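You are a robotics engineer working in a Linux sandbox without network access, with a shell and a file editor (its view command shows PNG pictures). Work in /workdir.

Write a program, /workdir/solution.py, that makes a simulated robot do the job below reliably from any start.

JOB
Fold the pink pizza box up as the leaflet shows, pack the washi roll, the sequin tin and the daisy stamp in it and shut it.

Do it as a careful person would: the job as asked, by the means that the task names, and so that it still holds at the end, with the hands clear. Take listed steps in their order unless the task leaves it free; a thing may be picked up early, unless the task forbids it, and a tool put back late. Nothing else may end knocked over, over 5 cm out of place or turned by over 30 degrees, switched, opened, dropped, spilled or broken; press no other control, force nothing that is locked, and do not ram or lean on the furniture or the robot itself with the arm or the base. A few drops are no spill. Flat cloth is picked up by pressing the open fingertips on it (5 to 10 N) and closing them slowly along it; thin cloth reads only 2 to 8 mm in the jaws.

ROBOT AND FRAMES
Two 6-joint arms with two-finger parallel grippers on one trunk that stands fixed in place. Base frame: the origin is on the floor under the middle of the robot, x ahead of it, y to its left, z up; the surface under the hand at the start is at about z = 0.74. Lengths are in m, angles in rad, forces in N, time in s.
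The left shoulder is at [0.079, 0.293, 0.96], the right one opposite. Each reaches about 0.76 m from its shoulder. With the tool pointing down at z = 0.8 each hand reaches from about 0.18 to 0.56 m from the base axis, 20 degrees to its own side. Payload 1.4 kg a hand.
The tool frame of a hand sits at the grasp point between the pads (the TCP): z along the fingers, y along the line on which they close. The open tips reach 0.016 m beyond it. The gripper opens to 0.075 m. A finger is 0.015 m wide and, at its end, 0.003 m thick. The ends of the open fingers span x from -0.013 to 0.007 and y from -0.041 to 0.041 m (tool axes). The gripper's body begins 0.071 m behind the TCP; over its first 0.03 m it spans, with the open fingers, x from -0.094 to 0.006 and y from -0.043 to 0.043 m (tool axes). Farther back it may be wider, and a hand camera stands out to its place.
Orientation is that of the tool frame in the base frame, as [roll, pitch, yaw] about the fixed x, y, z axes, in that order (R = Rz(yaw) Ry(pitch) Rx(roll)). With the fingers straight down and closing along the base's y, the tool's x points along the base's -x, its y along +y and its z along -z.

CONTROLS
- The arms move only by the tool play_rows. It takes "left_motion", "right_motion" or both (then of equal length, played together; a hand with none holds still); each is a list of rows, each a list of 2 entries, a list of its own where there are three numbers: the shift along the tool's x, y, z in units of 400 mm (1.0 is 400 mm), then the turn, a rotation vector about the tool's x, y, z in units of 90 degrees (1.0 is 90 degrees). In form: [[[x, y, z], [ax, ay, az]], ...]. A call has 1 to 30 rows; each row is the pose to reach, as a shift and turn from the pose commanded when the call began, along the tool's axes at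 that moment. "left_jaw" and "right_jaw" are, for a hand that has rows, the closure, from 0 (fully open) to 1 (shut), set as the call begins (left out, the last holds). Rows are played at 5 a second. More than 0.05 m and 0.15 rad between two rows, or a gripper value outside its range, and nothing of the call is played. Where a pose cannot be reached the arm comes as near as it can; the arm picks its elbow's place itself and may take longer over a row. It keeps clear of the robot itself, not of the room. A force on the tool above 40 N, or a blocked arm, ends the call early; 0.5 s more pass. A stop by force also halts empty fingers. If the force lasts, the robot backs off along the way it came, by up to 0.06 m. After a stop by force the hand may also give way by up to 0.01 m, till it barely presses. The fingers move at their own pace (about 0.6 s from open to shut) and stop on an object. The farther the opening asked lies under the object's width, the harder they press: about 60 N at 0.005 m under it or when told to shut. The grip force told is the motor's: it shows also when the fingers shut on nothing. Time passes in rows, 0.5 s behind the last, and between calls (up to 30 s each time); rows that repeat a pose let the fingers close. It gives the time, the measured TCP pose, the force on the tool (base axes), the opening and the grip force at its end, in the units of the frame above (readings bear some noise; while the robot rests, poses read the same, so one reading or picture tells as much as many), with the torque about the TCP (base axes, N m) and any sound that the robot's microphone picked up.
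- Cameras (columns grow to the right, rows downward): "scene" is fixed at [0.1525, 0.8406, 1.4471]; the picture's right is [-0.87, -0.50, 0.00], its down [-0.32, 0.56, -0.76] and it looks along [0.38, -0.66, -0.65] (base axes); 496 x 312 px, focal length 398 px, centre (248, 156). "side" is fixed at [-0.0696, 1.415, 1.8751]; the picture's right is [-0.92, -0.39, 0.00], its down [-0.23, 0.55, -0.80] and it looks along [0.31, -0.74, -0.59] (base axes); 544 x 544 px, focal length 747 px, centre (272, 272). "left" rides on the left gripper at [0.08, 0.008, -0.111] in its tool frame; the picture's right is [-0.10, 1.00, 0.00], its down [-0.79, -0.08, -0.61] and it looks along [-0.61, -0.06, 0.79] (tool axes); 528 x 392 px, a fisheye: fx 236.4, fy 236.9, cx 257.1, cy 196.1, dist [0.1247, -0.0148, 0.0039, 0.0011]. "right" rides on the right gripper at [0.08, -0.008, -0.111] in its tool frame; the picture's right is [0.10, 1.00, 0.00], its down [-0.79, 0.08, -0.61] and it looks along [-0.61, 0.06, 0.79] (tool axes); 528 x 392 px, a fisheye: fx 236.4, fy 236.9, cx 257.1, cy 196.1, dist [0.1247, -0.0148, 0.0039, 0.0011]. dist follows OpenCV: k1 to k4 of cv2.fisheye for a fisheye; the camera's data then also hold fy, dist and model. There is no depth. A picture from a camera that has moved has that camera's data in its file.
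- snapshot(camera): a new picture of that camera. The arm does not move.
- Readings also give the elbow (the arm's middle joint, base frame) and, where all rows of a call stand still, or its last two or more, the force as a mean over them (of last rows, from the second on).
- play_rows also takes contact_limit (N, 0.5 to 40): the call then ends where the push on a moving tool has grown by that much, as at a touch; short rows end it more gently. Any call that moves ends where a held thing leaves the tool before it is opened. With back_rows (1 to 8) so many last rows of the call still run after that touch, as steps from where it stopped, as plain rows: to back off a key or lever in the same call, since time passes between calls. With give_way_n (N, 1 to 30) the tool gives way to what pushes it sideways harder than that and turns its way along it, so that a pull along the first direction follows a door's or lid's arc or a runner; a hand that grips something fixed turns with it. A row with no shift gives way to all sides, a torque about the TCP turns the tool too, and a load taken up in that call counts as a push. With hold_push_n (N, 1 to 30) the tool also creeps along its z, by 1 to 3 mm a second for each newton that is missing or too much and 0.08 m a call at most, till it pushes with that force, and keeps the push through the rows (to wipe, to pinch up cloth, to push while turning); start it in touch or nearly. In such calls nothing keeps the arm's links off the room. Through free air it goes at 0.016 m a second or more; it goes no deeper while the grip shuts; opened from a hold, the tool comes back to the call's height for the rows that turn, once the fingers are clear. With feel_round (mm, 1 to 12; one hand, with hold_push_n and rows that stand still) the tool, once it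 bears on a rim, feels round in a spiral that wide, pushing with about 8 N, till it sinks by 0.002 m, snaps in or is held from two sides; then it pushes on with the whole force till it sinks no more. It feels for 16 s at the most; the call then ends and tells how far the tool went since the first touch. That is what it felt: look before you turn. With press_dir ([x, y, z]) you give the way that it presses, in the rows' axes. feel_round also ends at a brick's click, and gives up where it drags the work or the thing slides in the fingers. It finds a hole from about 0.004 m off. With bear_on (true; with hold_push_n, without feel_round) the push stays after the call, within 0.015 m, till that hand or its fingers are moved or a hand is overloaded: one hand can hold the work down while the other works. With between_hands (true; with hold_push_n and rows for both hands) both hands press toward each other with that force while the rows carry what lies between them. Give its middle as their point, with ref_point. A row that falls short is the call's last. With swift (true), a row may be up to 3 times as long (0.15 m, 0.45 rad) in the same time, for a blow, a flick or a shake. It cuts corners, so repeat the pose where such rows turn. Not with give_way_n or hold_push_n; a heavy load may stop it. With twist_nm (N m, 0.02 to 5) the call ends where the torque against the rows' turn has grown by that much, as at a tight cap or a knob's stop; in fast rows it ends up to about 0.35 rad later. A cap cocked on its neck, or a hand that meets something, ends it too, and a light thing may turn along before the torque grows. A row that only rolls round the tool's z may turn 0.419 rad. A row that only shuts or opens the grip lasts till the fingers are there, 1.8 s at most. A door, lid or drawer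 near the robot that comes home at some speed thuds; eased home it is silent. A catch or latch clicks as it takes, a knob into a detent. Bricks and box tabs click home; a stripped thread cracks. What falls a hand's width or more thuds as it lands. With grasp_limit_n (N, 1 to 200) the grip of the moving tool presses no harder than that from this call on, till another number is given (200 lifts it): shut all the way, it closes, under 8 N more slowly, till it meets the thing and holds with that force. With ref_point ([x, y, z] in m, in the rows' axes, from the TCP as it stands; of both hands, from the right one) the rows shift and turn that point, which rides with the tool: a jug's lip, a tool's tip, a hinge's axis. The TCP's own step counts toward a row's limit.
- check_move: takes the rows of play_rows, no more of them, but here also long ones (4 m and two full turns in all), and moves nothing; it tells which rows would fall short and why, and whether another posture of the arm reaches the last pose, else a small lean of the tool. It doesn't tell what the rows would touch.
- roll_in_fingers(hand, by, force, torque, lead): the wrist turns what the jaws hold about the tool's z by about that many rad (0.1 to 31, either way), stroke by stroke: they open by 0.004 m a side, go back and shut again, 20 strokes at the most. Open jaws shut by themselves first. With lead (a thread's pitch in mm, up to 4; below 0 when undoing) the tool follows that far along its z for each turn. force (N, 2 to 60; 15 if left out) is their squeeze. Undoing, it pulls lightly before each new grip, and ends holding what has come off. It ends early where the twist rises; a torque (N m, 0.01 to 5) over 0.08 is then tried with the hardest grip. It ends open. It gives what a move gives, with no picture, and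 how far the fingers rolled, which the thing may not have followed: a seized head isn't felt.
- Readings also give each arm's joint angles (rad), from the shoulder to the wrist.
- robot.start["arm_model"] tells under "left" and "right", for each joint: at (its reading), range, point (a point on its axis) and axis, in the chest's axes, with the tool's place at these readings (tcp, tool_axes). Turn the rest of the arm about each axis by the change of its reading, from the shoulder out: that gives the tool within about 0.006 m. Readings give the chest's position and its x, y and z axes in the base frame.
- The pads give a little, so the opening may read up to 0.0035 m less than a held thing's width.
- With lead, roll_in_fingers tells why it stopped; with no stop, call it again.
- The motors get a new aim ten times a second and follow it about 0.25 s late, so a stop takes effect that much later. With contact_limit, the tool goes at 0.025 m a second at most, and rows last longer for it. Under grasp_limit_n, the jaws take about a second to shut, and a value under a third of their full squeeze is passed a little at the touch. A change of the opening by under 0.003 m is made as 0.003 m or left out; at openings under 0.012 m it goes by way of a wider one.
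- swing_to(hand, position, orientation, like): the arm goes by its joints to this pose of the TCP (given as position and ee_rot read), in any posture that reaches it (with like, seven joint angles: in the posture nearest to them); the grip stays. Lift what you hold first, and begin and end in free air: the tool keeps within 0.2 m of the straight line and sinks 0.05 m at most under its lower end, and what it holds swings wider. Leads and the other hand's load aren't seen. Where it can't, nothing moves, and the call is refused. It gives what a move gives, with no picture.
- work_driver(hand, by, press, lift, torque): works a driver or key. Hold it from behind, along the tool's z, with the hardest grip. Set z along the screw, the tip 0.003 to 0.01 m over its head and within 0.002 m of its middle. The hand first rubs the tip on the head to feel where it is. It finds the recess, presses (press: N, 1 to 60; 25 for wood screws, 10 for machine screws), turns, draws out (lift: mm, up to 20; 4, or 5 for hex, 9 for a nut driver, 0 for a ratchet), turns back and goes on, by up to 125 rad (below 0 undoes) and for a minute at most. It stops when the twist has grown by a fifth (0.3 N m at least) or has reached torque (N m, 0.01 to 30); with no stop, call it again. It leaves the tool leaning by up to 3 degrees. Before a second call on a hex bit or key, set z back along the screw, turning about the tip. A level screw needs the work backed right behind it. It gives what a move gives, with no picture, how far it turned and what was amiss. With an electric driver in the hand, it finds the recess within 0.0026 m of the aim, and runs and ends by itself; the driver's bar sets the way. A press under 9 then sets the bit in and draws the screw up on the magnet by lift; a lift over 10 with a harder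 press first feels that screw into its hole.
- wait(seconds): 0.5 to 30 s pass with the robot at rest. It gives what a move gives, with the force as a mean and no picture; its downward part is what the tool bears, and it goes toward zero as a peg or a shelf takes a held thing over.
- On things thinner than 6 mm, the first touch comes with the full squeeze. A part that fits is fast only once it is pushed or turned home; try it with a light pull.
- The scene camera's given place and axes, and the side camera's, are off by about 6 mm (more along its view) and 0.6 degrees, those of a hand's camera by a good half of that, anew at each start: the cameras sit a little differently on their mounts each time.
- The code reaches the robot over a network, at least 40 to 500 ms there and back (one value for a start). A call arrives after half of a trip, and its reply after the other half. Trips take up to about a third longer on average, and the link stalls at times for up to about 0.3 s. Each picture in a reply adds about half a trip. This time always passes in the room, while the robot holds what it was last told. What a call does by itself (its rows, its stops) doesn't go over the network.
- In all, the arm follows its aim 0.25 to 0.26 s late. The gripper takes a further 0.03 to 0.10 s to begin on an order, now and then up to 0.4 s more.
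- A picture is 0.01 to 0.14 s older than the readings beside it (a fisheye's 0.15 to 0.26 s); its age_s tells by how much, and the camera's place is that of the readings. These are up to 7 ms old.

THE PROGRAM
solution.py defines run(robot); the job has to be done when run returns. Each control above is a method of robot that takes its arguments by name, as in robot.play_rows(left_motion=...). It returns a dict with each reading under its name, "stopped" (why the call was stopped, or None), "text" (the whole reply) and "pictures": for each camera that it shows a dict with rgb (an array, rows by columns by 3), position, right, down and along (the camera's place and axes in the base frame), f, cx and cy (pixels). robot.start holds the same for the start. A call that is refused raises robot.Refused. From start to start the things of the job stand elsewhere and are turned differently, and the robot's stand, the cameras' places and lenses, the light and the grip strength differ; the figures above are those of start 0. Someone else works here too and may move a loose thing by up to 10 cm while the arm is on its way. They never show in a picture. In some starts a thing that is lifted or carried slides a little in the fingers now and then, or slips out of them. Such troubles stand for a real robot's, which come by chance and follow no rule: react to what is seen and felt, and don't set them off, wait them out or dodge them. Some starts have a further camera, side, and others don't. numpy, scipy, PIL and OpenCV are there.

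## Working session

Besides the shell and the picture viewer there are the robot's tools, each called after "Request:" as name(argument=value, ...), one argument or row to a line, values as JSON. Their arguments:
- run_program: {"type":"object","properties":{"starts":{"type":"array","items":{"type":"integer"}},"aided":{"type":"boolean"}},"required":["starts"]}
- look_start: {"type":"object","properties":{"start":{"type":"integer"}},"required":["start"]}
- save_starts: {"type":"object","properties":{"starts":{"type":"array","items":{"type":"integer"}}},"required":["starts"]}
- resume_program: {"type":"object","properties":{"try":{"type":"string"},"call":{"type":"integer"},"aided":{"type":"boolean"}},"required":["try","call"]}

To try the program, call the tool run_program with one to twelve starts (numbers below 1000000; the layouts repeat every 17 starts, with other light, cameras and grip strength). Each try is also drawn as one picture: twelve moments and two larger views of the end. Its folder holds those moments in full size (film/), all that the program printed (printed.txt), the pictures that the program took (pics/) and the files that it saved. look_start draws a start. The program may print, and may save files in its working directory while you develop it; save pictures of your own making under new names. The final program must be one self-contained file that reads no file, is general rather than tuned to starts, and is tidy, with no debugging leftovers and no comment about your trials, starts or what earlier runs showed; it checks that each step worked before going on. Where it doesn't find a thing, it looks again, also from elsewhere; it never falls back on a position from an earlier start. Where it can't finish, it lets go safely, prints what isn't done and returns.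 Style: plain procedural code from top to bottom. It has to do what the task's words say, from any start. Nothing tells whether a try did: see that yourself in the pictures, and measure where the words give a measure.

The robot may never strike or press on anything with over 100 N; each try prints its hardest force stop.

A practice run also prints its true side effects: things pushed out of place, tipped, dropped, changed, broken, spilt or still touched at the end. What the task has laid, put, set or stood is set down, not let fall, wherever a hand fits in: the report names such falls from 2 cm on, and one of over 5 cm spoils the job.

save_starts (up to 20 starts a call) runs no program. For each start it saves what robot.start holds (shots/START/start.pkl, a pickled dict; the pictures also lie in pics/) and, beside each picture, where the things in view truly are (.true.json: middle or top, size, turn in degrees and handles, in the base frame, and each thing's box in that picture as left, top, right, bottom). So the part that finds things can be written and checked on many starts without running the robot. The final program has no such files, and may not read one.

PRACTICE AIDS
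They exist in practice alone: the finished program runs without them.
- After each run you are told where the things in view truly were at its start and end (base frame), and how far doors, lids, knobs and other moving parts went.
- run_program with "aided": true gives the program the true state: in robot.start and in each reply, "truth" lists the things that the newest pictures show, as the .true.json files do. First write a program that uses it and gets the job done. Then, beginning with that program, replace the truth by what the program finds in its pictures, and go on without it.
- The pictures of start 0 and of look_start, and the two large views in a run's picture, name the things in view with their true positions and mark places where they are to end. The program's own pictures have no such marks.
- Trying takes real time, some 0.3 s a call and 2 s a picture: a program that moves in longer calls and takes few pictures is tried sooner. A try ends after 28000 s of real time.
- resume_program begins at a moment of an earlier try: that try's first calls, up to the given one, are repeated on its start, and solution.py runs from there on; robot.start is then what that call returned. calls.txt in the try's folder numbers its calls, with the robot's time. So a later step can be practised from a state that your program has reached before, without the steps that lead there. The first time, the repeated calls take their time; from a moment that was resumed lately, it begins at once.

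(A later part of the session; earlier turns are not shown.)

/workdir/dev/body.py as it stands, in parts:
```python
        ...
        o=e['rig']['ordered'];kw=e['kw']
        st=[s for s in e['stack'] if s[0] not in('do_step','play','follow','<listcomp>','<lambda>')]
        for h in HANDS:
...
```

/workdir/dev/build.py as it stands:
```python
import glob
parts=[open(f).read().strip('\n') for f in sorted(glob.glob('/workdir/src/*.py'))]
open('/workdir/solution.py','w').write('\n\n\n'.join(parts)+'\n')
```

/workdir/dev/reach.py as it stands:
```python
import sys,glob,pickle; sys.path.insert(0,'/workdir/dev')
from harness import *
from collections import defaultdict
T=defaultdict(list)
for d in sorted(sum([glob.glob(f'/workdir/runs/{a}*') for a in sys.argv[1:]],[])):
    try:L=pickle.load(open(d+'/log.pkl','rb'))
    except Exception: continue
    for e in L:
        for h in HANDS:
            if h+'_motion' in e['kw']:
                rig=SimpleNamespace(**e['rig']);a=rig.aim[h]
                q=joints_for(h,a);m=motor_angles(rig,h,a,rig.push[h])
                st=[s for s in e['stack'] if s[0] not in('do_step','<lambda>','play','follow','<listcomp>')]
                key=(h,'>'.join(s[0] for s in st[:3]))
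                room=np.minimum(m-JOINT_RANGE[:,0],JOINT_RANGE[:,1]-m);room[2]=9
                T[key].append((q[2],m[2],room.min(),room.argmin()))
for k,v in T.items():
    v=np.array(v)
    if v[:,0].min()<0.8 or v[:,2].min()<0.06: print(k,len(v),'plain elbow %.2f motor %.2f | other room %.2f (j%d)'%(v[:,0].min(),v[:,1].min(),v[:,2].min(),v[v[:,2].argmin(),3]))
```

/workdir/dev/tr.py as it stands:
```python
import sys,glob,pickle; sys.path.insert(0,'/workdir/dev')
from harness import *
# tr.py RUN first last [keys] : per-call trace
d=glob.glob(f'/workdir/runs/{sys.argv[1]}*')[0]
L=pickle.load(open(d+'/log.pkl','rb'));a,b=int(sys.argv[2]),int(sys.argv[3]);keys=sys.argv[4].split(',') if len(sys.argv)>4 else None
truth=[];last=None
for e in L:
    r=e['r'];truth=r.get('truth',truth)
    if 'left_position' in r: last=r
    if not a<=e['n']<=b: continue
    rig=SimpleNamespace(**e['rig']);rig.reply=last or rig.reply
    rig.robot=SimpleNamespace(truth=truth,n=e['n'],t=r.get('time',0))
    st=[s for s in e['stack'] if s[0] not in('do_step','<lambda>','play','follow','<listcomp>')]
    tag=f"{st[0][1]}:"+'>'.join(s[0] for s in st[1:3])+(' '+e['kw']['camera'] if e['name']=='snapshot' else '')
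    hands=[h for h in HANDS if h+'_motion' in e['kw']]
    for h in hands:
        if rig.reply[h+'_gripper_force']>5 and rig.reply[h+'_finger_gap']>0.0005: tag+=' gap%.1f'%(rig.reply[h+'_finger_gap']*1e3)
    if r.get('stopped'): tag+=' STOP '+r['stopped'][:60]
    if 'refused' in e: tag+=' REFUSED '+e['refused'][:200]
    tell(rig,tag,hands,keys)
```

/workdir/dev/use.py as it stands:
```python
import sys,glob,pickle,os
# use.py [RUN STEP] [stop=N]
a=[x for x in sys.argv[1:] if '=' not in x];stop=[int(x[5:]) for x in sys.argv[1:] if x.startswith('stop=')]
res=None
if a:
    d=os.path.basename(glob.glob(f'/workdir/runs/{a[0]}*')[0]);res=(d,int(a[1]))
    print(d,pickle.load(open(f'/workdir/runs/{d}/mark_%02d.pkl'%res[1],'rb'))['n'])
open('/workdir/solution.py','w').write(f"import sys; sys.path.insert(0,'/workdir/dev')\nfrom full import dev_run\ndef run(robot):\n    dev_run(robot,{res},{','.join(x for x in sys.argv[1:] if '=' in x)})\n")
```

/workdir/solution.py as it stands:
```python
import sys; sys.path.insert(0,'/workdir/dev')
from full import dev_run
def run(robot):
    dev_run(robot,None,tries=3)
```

```bash
cd /workdir && cat src/80_steps.py src/90_run.py
```

```text
# ---------------------------------------------------------------- the leaflet's steps
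# Each step is one attempt, and tells whether it worked. Folded card springs back, so each crease
# is bent past its place and held there. The places (x, y, yaw) are where the hands can do a step.

SIDES_PLACE = (0.35, 0.21, -90)
FRONT_EARS_WAY = [(0.35, 0.3, -100), (0.41, 0.375, -154)]
BACK_EARS_WAY = [(0.35, 0.34, -120), (0.35, 0.33, -60), (0.37, 0.33, -10)]
ROLL_PLACE = (0.354, 0.164, 3)
BACK_WALL_PLACE = (0.465, 0.172, 31)
PACK_PLACE = (0.345, 0.15, 12)
LID_PLACE = (0.42, 0.17, 8)
PALM_GAP = 0.064
FRONT_CORNER = ["front wall", "wall top", "inner wall", "left side", "right side", "left front ear", "right front ear"]
FRONT_GRIP = grip_on("front wall", (10, -97), (np.sin(35 * DEG), np.cos(35 * DEG)), 1, 3.3)


def look_down(rig, *creases, moved=0.004):
    look_from(rig, 0.1, creases, moved, left=(0.33, 0.36, 0.87), right=(0.33, 0.03, 0.87))


def lies_at(rig, place, within=0.012):
    return np.linalg.norm(way_to(rig, place) * (1, 1, 0.15)) < within


def carry(rig, way):
    """Slide the box by its left side along a way of places, unless it already lies at the last."""
    if not lies_at(rig, way[-1]):
        nearest = np.argmin([abs(way_to(rig, place)[2]) for place in way])
        take_by_side(rig, *way[nearest:])
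        let_go(rig, "left")
        look_down(rig, moved=0.005)


def raise_side(rig, side, angle, slant=0):
    """With the same side's hand, get under a flat side, pinch it and take it to an angle."""
    hand, sign = side.split()[0], (-1 if "left" in side else 1)
    grip = side_grip(hand, side, [bent(rig, {side: 35}), bent(rig, {side: angle})], slant)
    get_under(rig, hand, on_box(rig, sign * 124.8, 0, 0), -sign * box_pose(rig.x)[:3, 0])
    rig.x = bent(rig, {side: 35})
    go(rig, hand, gripping(rig.x, grip), swing=0.05, step=0.004, push=NO_PUSH)
    return grip


def set_side(rig, side, grip):
    """With the left hand pinching a side, bend it far in, let it come back upright and see that it stays."""
    bend(rig, {"left": grip}, {side: 143}, push=-3 * Z)
    pause(rig, 10)
    bend(rig, {"left": grip}, {side: 84})
    let_go(rig, "left")
    look_down(rig, side, moved=0.01)
    return 74 < crease(rig, side) < 100


def fold_left_side(rig):
    slide_to(rig, SIDES_PLACE)
    if crease(rig, "left side") < 30:
        hold_down(rig, "right", (95, 0), 22)
        grip = raise_side(rig, "left side", 143)
        lift_off(rig, "right")
        travel(rig, right=parked("right"))
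        shut_on_card(rig, "left")
    else:
        grip = side_grip("left", "left side", [rig.x, bent(rig, {"left side": 143})])
        pinch(rig, "left", grip)
    return set_side(rig, "left side", grip)


def fold_right_side(rig):
    if crease(rig, "right side") < 35:
        take_by_side(rig, SIDES_PLACE)
        travel(rig, jaws={"right": 0}, right=easy_pose("right", on_box(rig, 130, 0, 90), 30))
        bear(rig, left=-22 * Z)
        look(rig, "right", moved=0.005)
        grip = raise_side(rig, "right side", 85, 12)
        let_go(rig, "left")
        travel(rig, left=parked("left"))
        shut_on_card(rig, "right")
        bend(rig, {"right": grip}, {"right side": reach_of(rig, "right", grip, "right side", 100)}, push=-3 * Z)
        pause(rig, 6)
        bend(rig, {"right": grip}, {"right side": crease(rig, "right side") * SET_SHARE})
        let_go(rig, "right")
        look_down(rig, "right side", moved=0.01)
    travel(rig, right=parked("right"))
    grip = side_grip("left", "right side", [rig.x, bent(rig, {"right side": 143})], 22)
    pinch(rig, "left", grip)
    return set_side(rig, "right side", grip)


def fold_ear(rig, ear, way, held):
    carry(rig, way)
    across, along = (-1 if "left" in ear else 1), (-1 if "front" in ear else 1)
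    grip = grip_on(ear, (across * 109, along * 103), (-across, 0), -1)
    hold_down(rig, "right", held, 4)
    angle = reach_of(rig, "left", grip, ear, 148)
    pinch(rig, "left", grip)
    bend(rig, {"left": grip}, {ear: angle})
    pause(rig, 8)
    bend(rig, {"left": grip}, {ear: angle * SET_SHARE})
    let_go(rig, "left")
    lift_off(rig, "right")
    look_down(rig, ear)
    return 72 < crease(rig, ear) < 105


def raise_front_wall(rig):
    carry(rig, BACK_EARS_WAY)
    inward = box_pose(rig.x)[:3, 1]
    hold_down(rig, "left", (0, 20), 20, 10)
    if crease(rig, "front wall") < 12:
        get_under(rig, "right", on_box(rig, 0, -169.3, 0), inward)
        rig.x = bent(rig, {"front wall": 8})
    else:
        travel(rig, jaws={"right": jaw_for(0.03)}, right=shovel("right", on_box(rig, 0, -185, 12), inward, 50, 0.03))
    go(rig, "right", shovel("right", on_box(rig, 0, -155, 12), inward, 50, 0.03), step=0.004, swing=0.06, push=NO_PUSH)
    for angle, leans, force in ((40, (50, 50), 2.2), (70, (50, 45), 2.2), (92, (45, 45), 3)):
        sweep(rig, "right", "inner wall", [(0, -152)], {"front wall": angle}, inward, leans, force)
    pause(rig, 8)
    sweep(rig, "right", "inner wall", [(0, -152)], {"front wall": 48}, inward, (45, 50), 0)
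    go(rig, "right", shifted(rig.aim["right"], -0.04 * inward))
    lift_off(rig, "left", 0.12)
    rig.x = bent(rig, {"front wall": 52})
    look_from(rig, creases=["front wall"], left=(0.33, 0.42, 0.89), right=(0.33, 0.0, 0.89))
    return crease(rig, "front wall") > 35


def eased(hand, tip):
    """The pose tipped about the line of the jaws, to the side that spares the joints."""
    return max([tip @ pose(rot=turn(Y, side * 20 * DEG)) for side in (1, -1)], key=lambda m: joint_room(hand, m))


def roll_over(rig):
    """With the right hand, push the inner wall over into the box."""
    inward, gap = box_pose(rig.x)[:3, 1], 0.046
    hold_down(rig, "left", (0, 105), 15, 10)

    def rolling(wall, rolled, lean):
        top = min(0.65 * rolled, 95)
        x = bent(rig, {"front wall": wall, "wall top": top, "inner wall": rolled - top})
        return eased("right", shovel("right", outer_face(x, "inner wall", (0, -160))[0], inward, lean, -gap - 0.002))

    # The front wall's angle, how far the inner wall is rolled, the hand's lean, its push inward and down.
    marks = [(50, 0, 35, 0, 0), (90, 0, 30, 0.5, 0), (90, 30, 25, 3.2, 2.8), (90, 60, 20, 2, 5),
             (90, 80, 12, -1.5, 6), (90, 100, 6, -3.5, 5.5), (90, 135, 0, -4, 4)]
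    rolled = crease(rig, "wall top") + crease(rig, "inner wall")
    if rolled > 70:
        marks = [(crease(rig, "front wall"), rolled, 35, 0, 0), (90, rolled, 8, 3.5, 2), (90, rolled + 8, 4, 1, 6), (90, 135, 0, -3, 5)]
    travel(rig, 0.1, jaws={"right": jaw_for(gap)}, right=shifted(rolling(*marks[0][:3]), -0.03 * inward))
    go(rig, "right", rolling(*marks[0][:3]), step=0.008)
    for a, b in zip(marks, marks[1:]):
        rows = np.linspace(a, b, 9)[1:]
        follow(rig, {"right": [rolling(*row[:3]) for row in rows]}, {"right": rows[:, 3:] @ [inward, -Z]})


def seat_tabs(rig, astride):
    """Squeeze the inner wall to the front wall and, with a light grip, press it down till its tabs click."""
    for _ in range(4):
        set_jaw(rig, "right", 0, 15)
        set_jaw(rig, "right", 0, 3, 12)
        set_jaw(rig, "right", 0, 3, 12 * 15 / np.clip(rig.reply["right_gripper_force"], 9, 15))
        gap = rig.reply["right_finger_gap"]
        for push in (14, 17, 20) if 0.005 < gap < 0.012 else ():
            if "click" not in rig.heard and tip_pose(rig, "right")[2, 3] > TABLE + 0.013:
                bear(rig, right=-push * Z)
        bear(rig, right=NO_PUSH)
        if "click" in rig.heard:
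            break
        go(rig, "right", shifted(astride, 0.008 * Z), astride, jaw=jaw_for(gap + 0.004), step=0.004)
    set_jaw(rig, "right", 0.04)
    lift_off(rig, "right", 0.1)


def press_home(rig):
    """With both open fingertips of the left hand, press on the wall's top till the tabs are home."""
    on_top = hand_pose("left", on_box(rig, 0, -64.5, 51), -Z, box_pose(rig.x)[:3, 0])
    travel(rig, right=parked("right"))
    travel(rig, 0.1, {"left": 0}, left=shifted(on_top, 0.012 * Z))
    go(rig, "left", on_top, step=0.003)
    bear(rig, left=-8 * Z)
    bear(rig, left=-16 * Z)
    pause(rig, 5)
    lift_off(rig, "left", 0.1)


def roll_inner_wall(rig):
    cameras = {"left": (0.36, 0.34, 0.89), "right": (0.33, -0.08, 0.89)}
    if not lies_at(rig, ROLL_PLACE, 0.025):
        travel(rig, 0.14, right=parked("right"))
        take_by_side(rig, ROLL_PLACE)
        let_go(rig, "left")
        look_from(rig, moved=0.005, **cameras)
    if "click" not in rig.heard:
        inward = box_pose(rig.x)[:3, 1]
        astride = eased("right", hand_pose("right", on_box(rig, 0, -55.6, 21), -Z, inward))
        rig.shapes = [dict.fromkeys(FRONT_CORNER, 90), {"front wall": 52, "wall top": 56, "inner wall": 50},
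                      {"front wall": 50, "wall top": 0, "inner wall": 0}]
        if crease(rig, "front wall") < 80:
            roll_over(rig)
            go(rig, "right", astride, jaw=jaw_for(0.032), step=0.004, push=NO_PUSH, rest=2)
            lift_off(rig, "left")
            travel(rig, left=easy_pose("left", cameras["left"]))
        else:
            travel(rig, jaws={"right": jaw_for(0.04)}, right=astride)
        seat_tabs(rig, astride)
        rig.x[SLOT["box"][:2]] += 0.012 * inward[:2]
        look_from(rig, creases=["front wall"], moved=0.01, **cameras)
    if crease(rig, "front wall") > 80:
        press_home(rig)
        look_from(rig, creases=["front wall"], **cameras)
    return "click" in rig.heard and crease(rig, "front wall") > 80


def hold_front(rig):
    """Have the right hand pinch the front wall, if it doesn't already."""
    if rig.jaw["right"] < 1 or not 0.005 < rig.reply["right_finger_gap"] < 0.012:
        pinch(rig, "right", FRONT_GRIP, 0.14, from_above=True)


def raise_back_wall(rig):
    front = {"right": FRONT_GRIP}
    hold_front(rig)
    bend(rig, front, {}, BACK_WALL_PLACE)
    look_from(rig, 0.1, left=(0.33, 0.4, 0.9))
    inward = -box_pose(rig.x)[:3, 1]
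    bend(rig, front, {"floor": 6})
    travel(rig, 0.1, jaws={"left": jaw_for(0.05)}, left=shovel("left", on_box(rig, -20, 300, 9), inward, 50, 0.05))
    go(rig, "left", shovel("left", on_box(rig, -20, 268, 9), inward, 50, 0.05), step=0.006)
    bend(rig, front, {"floor": 0})
    rig.x = bent(rig, {"back wall": 3})
    sweep(rig, "left", "flap", [(-20, 270)], {"back wall": 45}, inward, (50, 45), 1, 0.05)
    sweep(rig, "left", "flap", [(-20, 270)], {"back wall": 92}, inward, (45, 45), 1, 0.025)
    pause(rig, 6)
    sweep(rig, "left", "flap", [(-20, 270)], {"back wall": 45}, inward, (45, 35), 0, 0.025)
    go(rig, "left", backed(rig.aim["left"], 0.03), step=0.01)
    loosen(rig, "lid", 3 * DEG)
    look_from(rig, 0.2, ["back wall"], left=(0.3, 0.36, 0.96))
    return crease(rig, "back wall") > 25


def look_at_lid(rig, *creases):
    travel(rig, 0.25, {"left": 0}, left=easy_pose("left", (0.36, 0.38, 1.0)))
    loosen(rig, "floor", 0.01)
    loosen(rig, "lid", 2 * DEG)
    look(rig, "left", "right", creases=["back wall", *creases])


def fold_on_lid(rig, grip, first, last, angle, least):
    """Fold a wing or the flap in. The right hand sets the box's place and pitch so that the left can follow."""
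    grips = {"left": grip, "right": FRONT_GRIP}
    travel(rig, 0.25, {"left": 0}, left=easy_pose("left", (0.36, 0.38, 1.0)))
    hold_front(rig)
    bend(rig, {"right": FRONT_GRIP}, {"floor": first["floor"]}, first["place"])
    look_at_lid(rig)
    pinch(rig, "left", grip, 0.2)
    bend(rig, grips, {"floor": last["floor"], "back wall": last["back wall"], grip.panel: angle}, last["place"])
    pause(rig, 7)
    if grip.panel == "flap":
        bend(rig, grips, {"back wall": 42, "floor": 0, "flap": angle * SET_SHARE}, (0.43, 0.18, 8))
    else:
        bend(rig, grips, {"back wall": 42, grip.panel: angle * SET_SHARE})
    let_go(rig, "left")
    look_at_lid(rig, grip.panel)
    return crease(rig, grip.panel) > least


def fold_left_wing(rig):
    grip = grip_on("left wing", (-102, 212), (np.sin(33 * DEG), -np.cos(33 * DEG)), 1)
    return fold_on_lid(rig, grip, {"place": (0.479, 0.19, 32), "floor": 35},
                       {"place": (0.459, 0.19, 32), "floor": 9, "back wall": 34}, 152, 78)


def fold_right_wing(rig):
    grip = grip_on("right wing", (102, 212), (-np.sin(35 * DEG), -np.cos(35 * DEG)), -1)
    return fold_on_lid(rig, grip, {"place": (0.402, 0.178, 61), "floor": 0},
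                       {"place": (0.402, 0.178, 61), "floor": 0, "back wall": 54}, 152, 78)


def fold_flap(rig):
    grip = grip_on("flap", (0, 270), (np.sin(37 * DEG), -np.cos(37 * DEG)), -1)
    return fold_on_lid(rig, grip, {"place": (0.45, 0.21, 10), "floor": 10},
                       {"place": (0.45, 0.21, 10), "floor": 15, "back wall": 15}, 112, 45)


def set_box_down(rig, place):
    """Slide the box to a place by its front wall and let go of it."""
    hold_front(rig)
    bend(rig, {"right": FRONT_GRIP}, {"floor": 0}, place)
    let_go(rig, "right", 0)
    forget(rig, "floor", 0.1 * DEG, 0)
    travel(rig, 0.14, {"right": 0}, right=easy_pose("right", (0.36, 0.0, 0.9)))
    look(rig, "left", "right", creases=["back wall"])


def pack(rig, name):
    if not lies_at(rig, PACK_PLACE, 0.025):
        set_box_down(rig, PACK_PLACE)
    look_for(rig, name)
    if room_in_box(rig, name, rig.things[name]) < -0.003:
        grasp = pick_up(rig, name)
        try:
            travel(rig, right=shifted(choose_slot(rig, name, grasp), 0.083 * Z))
            look(rig, "left", "right", moved=0.002)
            set_down(rig, name, grasp, choose_slot(rig, name, grasp))
        except Trouble as trouble:
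            if rig.jaw["right"] == 1 and not isinstance(trouble, Slip):
                set_down(rig, name, grasp, grasp.tip)
            raise
        look_for(rig, name)
    return room_in_box(rig, name, rig.things[name]) > -0.003


def palm(x):
    """The left hand, open, with its far fingertip on the lid and, once the lid is flat enough, its near one by the hinge."""
    at, normal = outer_face(x, "lid", (0, 190))
    lean = np.arctan2(-normal @ box_pose(x)[:3, 1], -normal[2]) / DEG
    return shovel("left", at, -box_pose(x)[:3, 1], min(lean, 50), -PALM_GAP)


def swing_lid_over(rig):
    """The right hand holds the front wall down while the left brings the lid over the box."""
    backward = box_pose(rig.x)[:3, 1]
    wall_top = shovel("right", on_box(rig, 0, -62, 51), backward, 48)
    travel(rig, jaws={"right": 1}, right=shifted(wall_top, 0.011 * Z))
    go(rig, "right", wall_top, step=0.003)
    bear(rig, right=-6 * Z)
    bear(rig, right=3 * backward - 12 * Z)
    rig.x = bent(rig, {"back wall": crease(rig, "back wall") - 8})
    behind = shovel("left", outer_face(rig.x, "lid", (0, 226))[0], -backward, 53)
    travel(rig, 0.2, {"left": 1}, left=shifted(behind, 0.05 * backward))
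    go(rig, "left", behind, step=0.008)
    sweep(rig, "left", "lid", [(0, 226), (0, 190)], {"back wall": 90}, -backward, (53, 50), 0.8, 0)
    go(rig, "left", palm(rig.x), jaw=jaw_for(PALM_GAP), rest=2)
    way = states(rig.x, bent(rig, {"lid": 60}))
    pushes = [force * outer_face(x, "lid", (0, 190))[1] for x, force in zip(way, np.linspace(1, 3, len(way)))]
    follow(rig, {"left": [palm(x) for x in way]}, {"left": pushes})
    rig.x = way[-1]
    bear(rig, left=-backward - 3.5 * Z)
    bear(rig, right=-5 * Z)
    bear(rig, right=NO_PUSH)
    go(rig, "right", *(shovel("right", on_box(rig, 0, y, z), backward, 48) for y, z in ((-75, 58), (-115, 80))), step=0.012)


def tuck_flap(rig):
    """The right fingertip folds the flap under and leads it past the front wall while the left hand lowers the lid."""
    backward, rest = box_pose(rig.x)[:3, 1], crease(rig, "flap")

    def touching(x, along):
        at, normal = outer_face(x, "flap", (0, 245.8 + along))
        return shovel("right", at, backward, 42), normal

    first = touching(rig.x, 26)[0]
    go(rig, "right", shifted(first, 0.025 * Z - 0.035 * backward), shifted(first, 0.018 * Z), step=0.012)
    go(rig, "right", first, step=0.004)
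    # The lid's and the flap's angle, the fingertip's distance from the flap's crease, its push and the left's push down.
    marks = np.array([(60, rest, 26, 0.5, 3.5), (60, 88, 26, 2.1, 4.5), (60, 104, 28, 2.8, 6), (72, 106, 32, 2.6, 7), (80, 100, 17, 2.6, 7)])
    rows = np.vstack([np.linspace(a, b, 7)[1:] for a, b in zip(marks, marks[1:])])
    paths, pushes = {"left": [], "right": []}, {"left": [], "right": []}
    for lid, flap, along, force, down in rows:
        x = bent(rig, {"lid": lid, "flap": flap})
        tip, normal = touching(x, along)
        paths["left"].append(palm(x))
        paths["right"].append(tip)
        pushes["right"].append(force * normal)
        pushes["left"].append(-backward * max(force * normal @ backward, 1) - down * Z)
    follow(rig, paths, pushes, rest=0)
    rig.x = bent(rig, {"lid": 80, "flap": 95})
    away = shovel("right", on_box(rig, 0, -100, 75), backward, 42)
    follow(rig, {"right": between(rig.aim["right"], away, 0.008), "left": [rig.aim["left"]]}, {"right": NO_PUSH, "left": -2 * backward - 7 * Z})


def shut_lid(rig):
    if crease(rig, "lid") < 30:
        set_box_down(rig, LID_PLACE)
    if crease(rig, "lid") < 84:
        rig.shapes = [dict.fromkeys(["back wall", "lid", "flap", "left wing", "right wing"], 90)]
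        rig.shapes += [{"back wall": wall, "lid": lid, "flap": 60} for wall in (35, 50, 65, 80) for lid in (0, 35, 53, 70)]
        swing_lid_over(rig)
        tuck_flap(rig)
        way = states(rig.x, bent(rig, {"lid": 89.5, "flap": 90}), 2 * DEG)
        follow(rig, {"left": [palm(x) for x in way]})
        pause(rig, 10)
        travel(rig, jaws={"right": 0}, right=easy_pose("right", (0.33, -0.03, 0.87)))
        lift_off(rig, "left", 0.2)
        pause(rig, 5)
        look_from(rig, 0.2, ["lid"], left=(0.33, 0.36, 0.87), right=(0.33, -0.03, 0.87))
    return crease(rig, "lid") > 84
# ---------------------------------------------------------------- the job

TRIES = 4
STEPS = [
    ("find the box", find_box),
    ("learn how the arms sit", learn_arms),
    ("fold the left side up", fold_left_side),
    ("fold the right side up", fold_right_side),
    ("fold the left front ear in", lambda rig: fold_ear(rig, "left front ear", FRONT_EARS_WAY, (30, 180))),
    ("fold the right front ear in", lambda rig: fold_ear(rig, "right front ear", FRONT_EARS_WAY, (15, 185))),
    ("fold the left back ear in", lambda rig: fold_ear(rig, "left back ear", BACK_EARS_WAY, (45, -140))),
    ("fold the right back ear in", lambda rig: fold_ear(rig, "right back ear", BACK_EARS_WAY, (-45, -140))),
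    ("fold the front wall up", raise_front_wall),
    ("roll the inner wall over", roll_inner_wall),
    ("fold the back wall up", raise_back_wall),
    ("fold the left wing in", fold_left_wing),
    ("fold the right wing in", fold_right_wing),
    ("fold the flap in", fold_flap),
    ("pack the washi roll", lambda rig: pack(rig, "washi roll")),
    ("pack the sequin tin", lambda rig: pack(rig, "sequin tin")),
    ("pack the daisy stamp", lambda rig: pack(rig, "daisy stamp")),
    ("shut the lid", shut_lid)]


def withdraw(rig):
    """Stop pushing, let go and raise both hands."""
    for hand in HANDS:
        with suppress(Trouble, rig.robot.Refused):
            rig.aim[hand] = reachable(hand, tip_pose(rig, hand))
            rig.push[hand] = NO_PUSH
            set_jaw(rig, hand, np.clip(rig.reply[hand + "_finger_gap"] + 0.012, 0.03, JAW_SPAN), 3)
        with suppress(Trouble, rig.robot.Refused):
            clear = reachable(hand, backed(rig.aim[hand], 0.06))
            go(rig, hand, clear, step=0.01)
    for hand, side in HANDS.items():
        with suppress(Trouble, rig.robot.Refused):
            go(rig, hand, reachable(hand, shifted(rig.aim[hand], (0, side * 0.03, 0.03))), step=0.05)
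        with suppress(Trouble, rig.robot.Refused):
            travel(rig, 0.2, **{hand: parked(hand)})
            reorder(rig, hand)


def do_step(rig, what, step):
    """Try a step a few times, letting go and finding the box anew after a mishap."""
    lost = False
    for _ in range(TRIES):
        try:
            if lost:
                find_box(rig, [hinge for hinge in HINGES if hinge in what or (hinge == "back wall" and crease(rig, hinge) > 10)])
            lost = False
            if step(rig):
                return True
            print(f"Tried to {what}, but it didn't hold.")
        except (Trouble, rig.robot.Refused) as trouble:
            print(f"Tried to {what}, but {trouble}.")
            withdraw(rig)
            lost = True
    return False


def run(robot):
    rig = new_rig(robot)
    for number, (what, step) in enumerate(STEPS):
        if not do_step(rig, what, step):
            withdraw(rig)
            print("Not done: " + "; ".join(what for what, _ in STEPS[number:]) + ".")
            return
```

```bash
cd /workdir && sed -i "s/'follow','play'/'follow','ask','play'/; s/'play','follow'/'play','ask','follow'/" dev/tr.py dev/body.py dev/meet.py dev/reach.py; grep -n "'play'" dev/*.py | cut -c1-220; python3 dev/use.py 088_start9 8 stop=10 tries=3; cat dev/harness.py
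```

```text
dev/body.py:8:        st=[s for s in e['stack'] if s[0] not in('do_step','play','ask','follow','<listcomp>','<lambda>')]
dev/core.py:26:            s.log.append(dict(kind='play',cmd=dict(s.cmd),r=r))
dev/fr2.py:10:  L=[l for l in pickle.load(open(f'../runs/{run}/log.pkl','rb')) if l['kind']=='play']
dev/meet.py:19:            st=[s for s in e['stack'] if s[0] not in('do_step','play','ask','follow','<listcomp>')]
dev/mkmargins.py:8:        st=[s for s in e['stack'] if s[0] not in('do_step','play','follow','<listcomp>')]
dev/reach.py:13:                st=[s for s in e['stack'] if s[0] not in('do_step','<lambda>','play','ask','follow','<listcomp>')]
dev/tr.py:13:    st=[s for s in e['stack'] if s[0] not in('do_step','<lambda>','play','ask','follow','<listcomp>')]
088_start9 238
import sys,pickle,time,os,traceback
import lib
from lib import *
SHORT={'left side':'Ls','right side':'Rs','left front ear':'Lfe','right front ear':'Rfe','left back ear':'Lbe','right back ear':'Rbe','front wall':'fw','wall top':'top','inner wall':'in','back wall':'bw','lid':'lid','left lid wing':'Lw','right lid wing':'Rw','lid flap':'flap'}
class Spy:
    def __init__(s,robot): s.r=robot;s.start=robot.start;s.Refused=robot.Refused;s.n=0;s.log=[];s.truth=robot.start.get('truth',[]);s.rig=None;s.t=robot.start['time']
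    def __getattr__(s,name):
        def f(**kw):
            s.n+=1
            r=getattr(s.r,name)(**kw)
            if 'truth' in r: s.truth=r['truth']
            s.t=r.get('time',s.t)
            odd=[k+': '+str(r[k])[:150] for k in r if not k.startswith(('left_','right_','chest','left joints','right joints')) and k not in ('time','text','pictures','truth','taken') and r[k] is not None]
            if odd: print('   [%d]'%s.n,odd)
            s.log.append(dict(n=s.n,name=name,kw=kw,r={k:v for k,v in r.items() if k!='text'},rig=packrig(s.rig) if s.rig else None))
            return r
        return f
def packrig(rig):
    import copy
    return {k:copy.deepcopy(v) for k,v in vars(rig).items() if k!='robot'}
def angles(rig):
    return {SHORT[t['name'][15:]]:t['now'] for t in rig.robot.truth if 'now' in t}
def tell(rig,tag='',hands=(),keys=None):
    a=angles(rig);b=[t for t in rig.robot.truth if t['name']=='pink pizza box']
    s=f"[{rig.robot.n} {rig.robot.t:.0f}s] {tag} "+' '.join(f'{k}={a[k]:.0f}' for k in SHORT.values() if k in a and (abs(a[k])>0.9 if keys is None else k in keys))
    if b: s+=f" box {b[0]['centre'][0]*1e3:.0f},{b[0]['centre'][1]*1e3:.0f},{b[0]['yaw']:.0f}"+(f" tilt {b[0]['tilt']}" if b[0]['tilt'] else '')
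    B=inverse(box_pose(rig.x))
    if b:
        e=rig.x[SLOT['box']]-truth_box(rig.robot.truth);s+=f" est{e[0]*1e3:+.0f}{e[1]*1e3:+.0f}{((e[2]/DEG+180)%360-180):+.0f}"
    if b and getattr(rig,'things',None):
        TB=inverse(pose((*b[0]['centre'][:2],TABLE),turn(Z,b[0]['yaw']*DEG)))
        for t in rig.robot.truth:
            if t['name'] in rig.things and (keys is None or t['name'][0]+t['name'][1] in keys):
                p=apply(TB,t['centre'])*1e3;e=(rig.things[t['name']][:2]-t['centre'][:2])*1e3
                s+=f" {t['name'][:2]}({p[0]:.0f},{p[1]:.0f},{p[2]:.0f}"+(f" tilt{t['tilt']}" if t.get('tilt') else '')+(f" e{e[0]:+.0f}{e[1]:+.0f}" if abs(e).max()<30 else '')+")"
    for h in hands:
        p=(B@tip_pose(rig,h))[:3,3]*1e3;e=p-(B@rig.aim[h])[:3,3]*1e3
        s+=f" |{h[0]} at {p[0]:.0f},{p[1]:.0f},{p[2]:.1f} err {e[0]:.1f},{e[1]:.1f},{e[2]:.1f} F {np.round(B[:3,:3]@rig.reply[h+'_wrist_force']).astype(int)}"
    print(s)
def mark(rig,name):
    d=packrig(rig);d['n']=rig.robot.n
    pickle.dump(d,open(f'mark_{name}.pkl','wb'));print(f'MARK {name} call {rig.robot.n}')
def begin(robot,resume=None):
    spy=Spy(robot)
    if resume:
        d=pickle.load(open('/workdir/runs/%s/mark_%s.pkl'%resume,'rb'));spy.n=d.pop('n')
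        rig=SimpleNamespace(robot=spy,**d)
        if not hasattr(rig,'push'): rig.push={'left':np.zeros(3),'right':-Z*8}
        if not hasattr(rig,'shapes'): rig.shapes=[]
        k=ENDS[-1]-len(rig.x);rig.x=np.pad(rig.x,(0,k));rig.cov=np.pad(rig.cov,(0,k))
        if 'left_position' in robot.start: rig.reply=robot.start
    else: rig=new_rig(spy)
    spy.rig=rig
    return rig
def finish(rig): pickle.dump(rig.robot.log,open('log.pkl','wb'))
def tz(rig,name):
    t=[t for t in rig.robot.truth if t['name']=='pink pizza box '+name]
    return round((t[0]['centre'][2]-TABLE)*1e3) if t else None
```

Request:
resume_program(
  try="088_start9",
  call=238,
  aided=true,
)

```text
start 9: the program ran to its end; ended at 784 s after 66 calls; force stops 0; side effects: swap box front is still touched; swap box inner is still touched; picture: runs/089_start9/film.png
truly, at the start (base frame, m): pink pizza box middle [0.398, 0.118, 0.741], turned -132.0 degrees; washi roll middle [0.24, -0.28, 0.752], turned -53.0 degrees; pink pizza box inside top [0.4, 0.117, 0.743], turned -132.0 degrees; sequin tin middle [0.312, -0.256, 0.752], turned -41.0 degrees; daisy stamp middle [0.358, -0.197, 0.753], turned -61.0 degrees; pink pizza box right front ear middle [0.261, 0.106, 0.741], turned to -0.0 degrees (shut 90.0, open 0.0); pink pizza box right side middle [0.331, 0.043, 0.741], turned to -0.0 degrees (shut 90.0, open 0.0); goods tray middle [0.305, -0.247, 0.746], turned -53.0 degrees; pink pizza box front wall middle [0.329, 0.18, 0.741], turned to -0.0 degrees (shut 90.0, open 0.0); pink pizza box right back ear middle [0.401, -0.019, 0.741], turned to 0.0 degrees (shut 90.0, open 0.0); pink pizza box wall top middle [0.308, 0.198, 0.741], turned to -0.0 degrees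 (shut 90.0, open 0.0); pink pizza box inner wall middle [0.288, 0.216, 0.741], turned to 0.0 degrees (shut 90.0, open 0.0); pink pizza box back wall middle [0.468, 0.056, 0.741], turned to -0.0 degrees (shut 90.0, open 0.0); pink pizza box right lid wing middle [0.476, -0.072, 0.741], turned to 0.0 degrees (shut 90.0, open 0.0); pink pizza box left front ear middle [0.395, 0.256, 0.741], turned to -0.0 degrees (shut 90.0, open 0.0); pink pizza box left side middle [0.466, 0.193, 0.741], turned to -0.0 degrees (shut 90.0, open 0.0)
truly, at the end (base frame, m): pink pizza box middle [0.459, 0.181, 0.741], turned 31.0 degrees; washi roll middle [0.24, -0.28, 0.752], turned -53.0 degrees; pink pizza box inside top [0.458, 0.182, 0.743], turned 31.0 degrees; sequin tin middle [0.312, -0.256, 0.752], turned -41.0 degrees; daisy stamp middle [0.358, -0.197, 0.753], turned -61.0 degrees; pink pizza box wall top middle [0.493, 0.125, 0.79], turned to 89.1 degrees (shut 90.0, open 0.0); pink pizza box inner wall middle [0.492, 0.127, 0.766], turned to 91.6 degrees (shut 90.0, open 0.0); pink pizza box front wall middle [0.495, 0.122, 0.766], turned to 90.2 degrees (shut 90.0, open 0.0); pink pizza box right front ear middle [0.534, 0.149, 0.766], turned to 89.7 degrees (shut 90.0, open 0.0); pink pizza box left front ear middle [0.453, 0.1, 0.766], turned to 89.7 degrees (shut 90.0, open 0.0); pink pizza box right side middle [0.525, 0.22, 0.766], turned to 89.2 degrees (shut 90.0, open 0.0); pink pizza box left side middle [0.393, 0.141, 0.766], turned to 89.2 degrees (shut 90.0, open 0.0); pink pizza box lid flap middle [0.347, 0.366, 0.87], turned to 1.4 degrees (shut 90.0, open 0.0); pink pizza box right back ear middle [0.467, 0.264, 0.766], turned to 87.1 degrees (shut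 90.0, open 0.0); pink pizza box left back ear middle [0.382, 0.212, 0.766], turned to 87.8 degrees (shut 90.0, open 0.0); pink pizza box back wall middle [0.414, 0.255, 0.757], turned to 40.7 degrees (shut 90.0, open 0.0)
truly, parts that move: pink pizza box right front ear turns from 90 (shut) to 0 (open) degrees: -0 at the start, -13.5 to 148.2 on the way, 89.7 at the end; pink pizza box right side turns from 90 (shut) to 0 (open) degrees: -0 at the start, -0 to 142.8 on the way, 89.2 at the end; pink pizza box front wall turns from 90 (shut) to 0 (open) degrees: -0 at the start, -0.2 to 91 on the way, 90.2 at the end; pink pizza box right back ear turns from 90 (shut) to 0 (open) degrees: 0 at the start, -13.8 to 146.9 on the way, 87.1 at the end; pink pizza box wall top turns from 90 (shut) to 0 (open) degrees: -0 at the start, -0.3 to 98.1 on the way, 89.1 at the end; pink pizza box inner wall turns from 90 (shut) to 0 (open) degrees: 0 at the start, 0 to 106.8 on the way, 91.6 at the end; pink pizza box back wall turns from 90 (shut) to 0 (open) degrees: -0 at the start, -1.4 to 85.2 on the way, 40.7 at the end; pink pizza box right lid wing turns from 90 (shut) to 0 (open) degrees: 0 at the start, 0 to 0.9 on the way, 0.6 at the end
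all steps done | retries: 0
```

```bash
cd /workdir && grep -v "stops so far" runs/089_start9/trace.txt | cut -c1-200; python3 dev/build.py && python3 -c "import ast;ast.parse(open('solution.py').read())" && wc solution.py
```

```text
   [269] ['heard: click, click']
[287 738s] #9 roll the inner wall over: Ls=89 Rs=89 Lbe=87 Rbe=86 top=89 box 352,188,3 est+3-2+0
      fits l73r68 l56r72l62r80l70r80l87r78 l84r79
[304 784s] #10 fold the back wall up: Ls=89 Rs=89 Lfe=90 Rfe=90 Lbe=88 Rbe=87 fw=90 top=89 in=92 bw=41 flap=1 box 459,181,31 est+2-2+0
      fits l77 l75
 1802 10610 82213 solution.py
```

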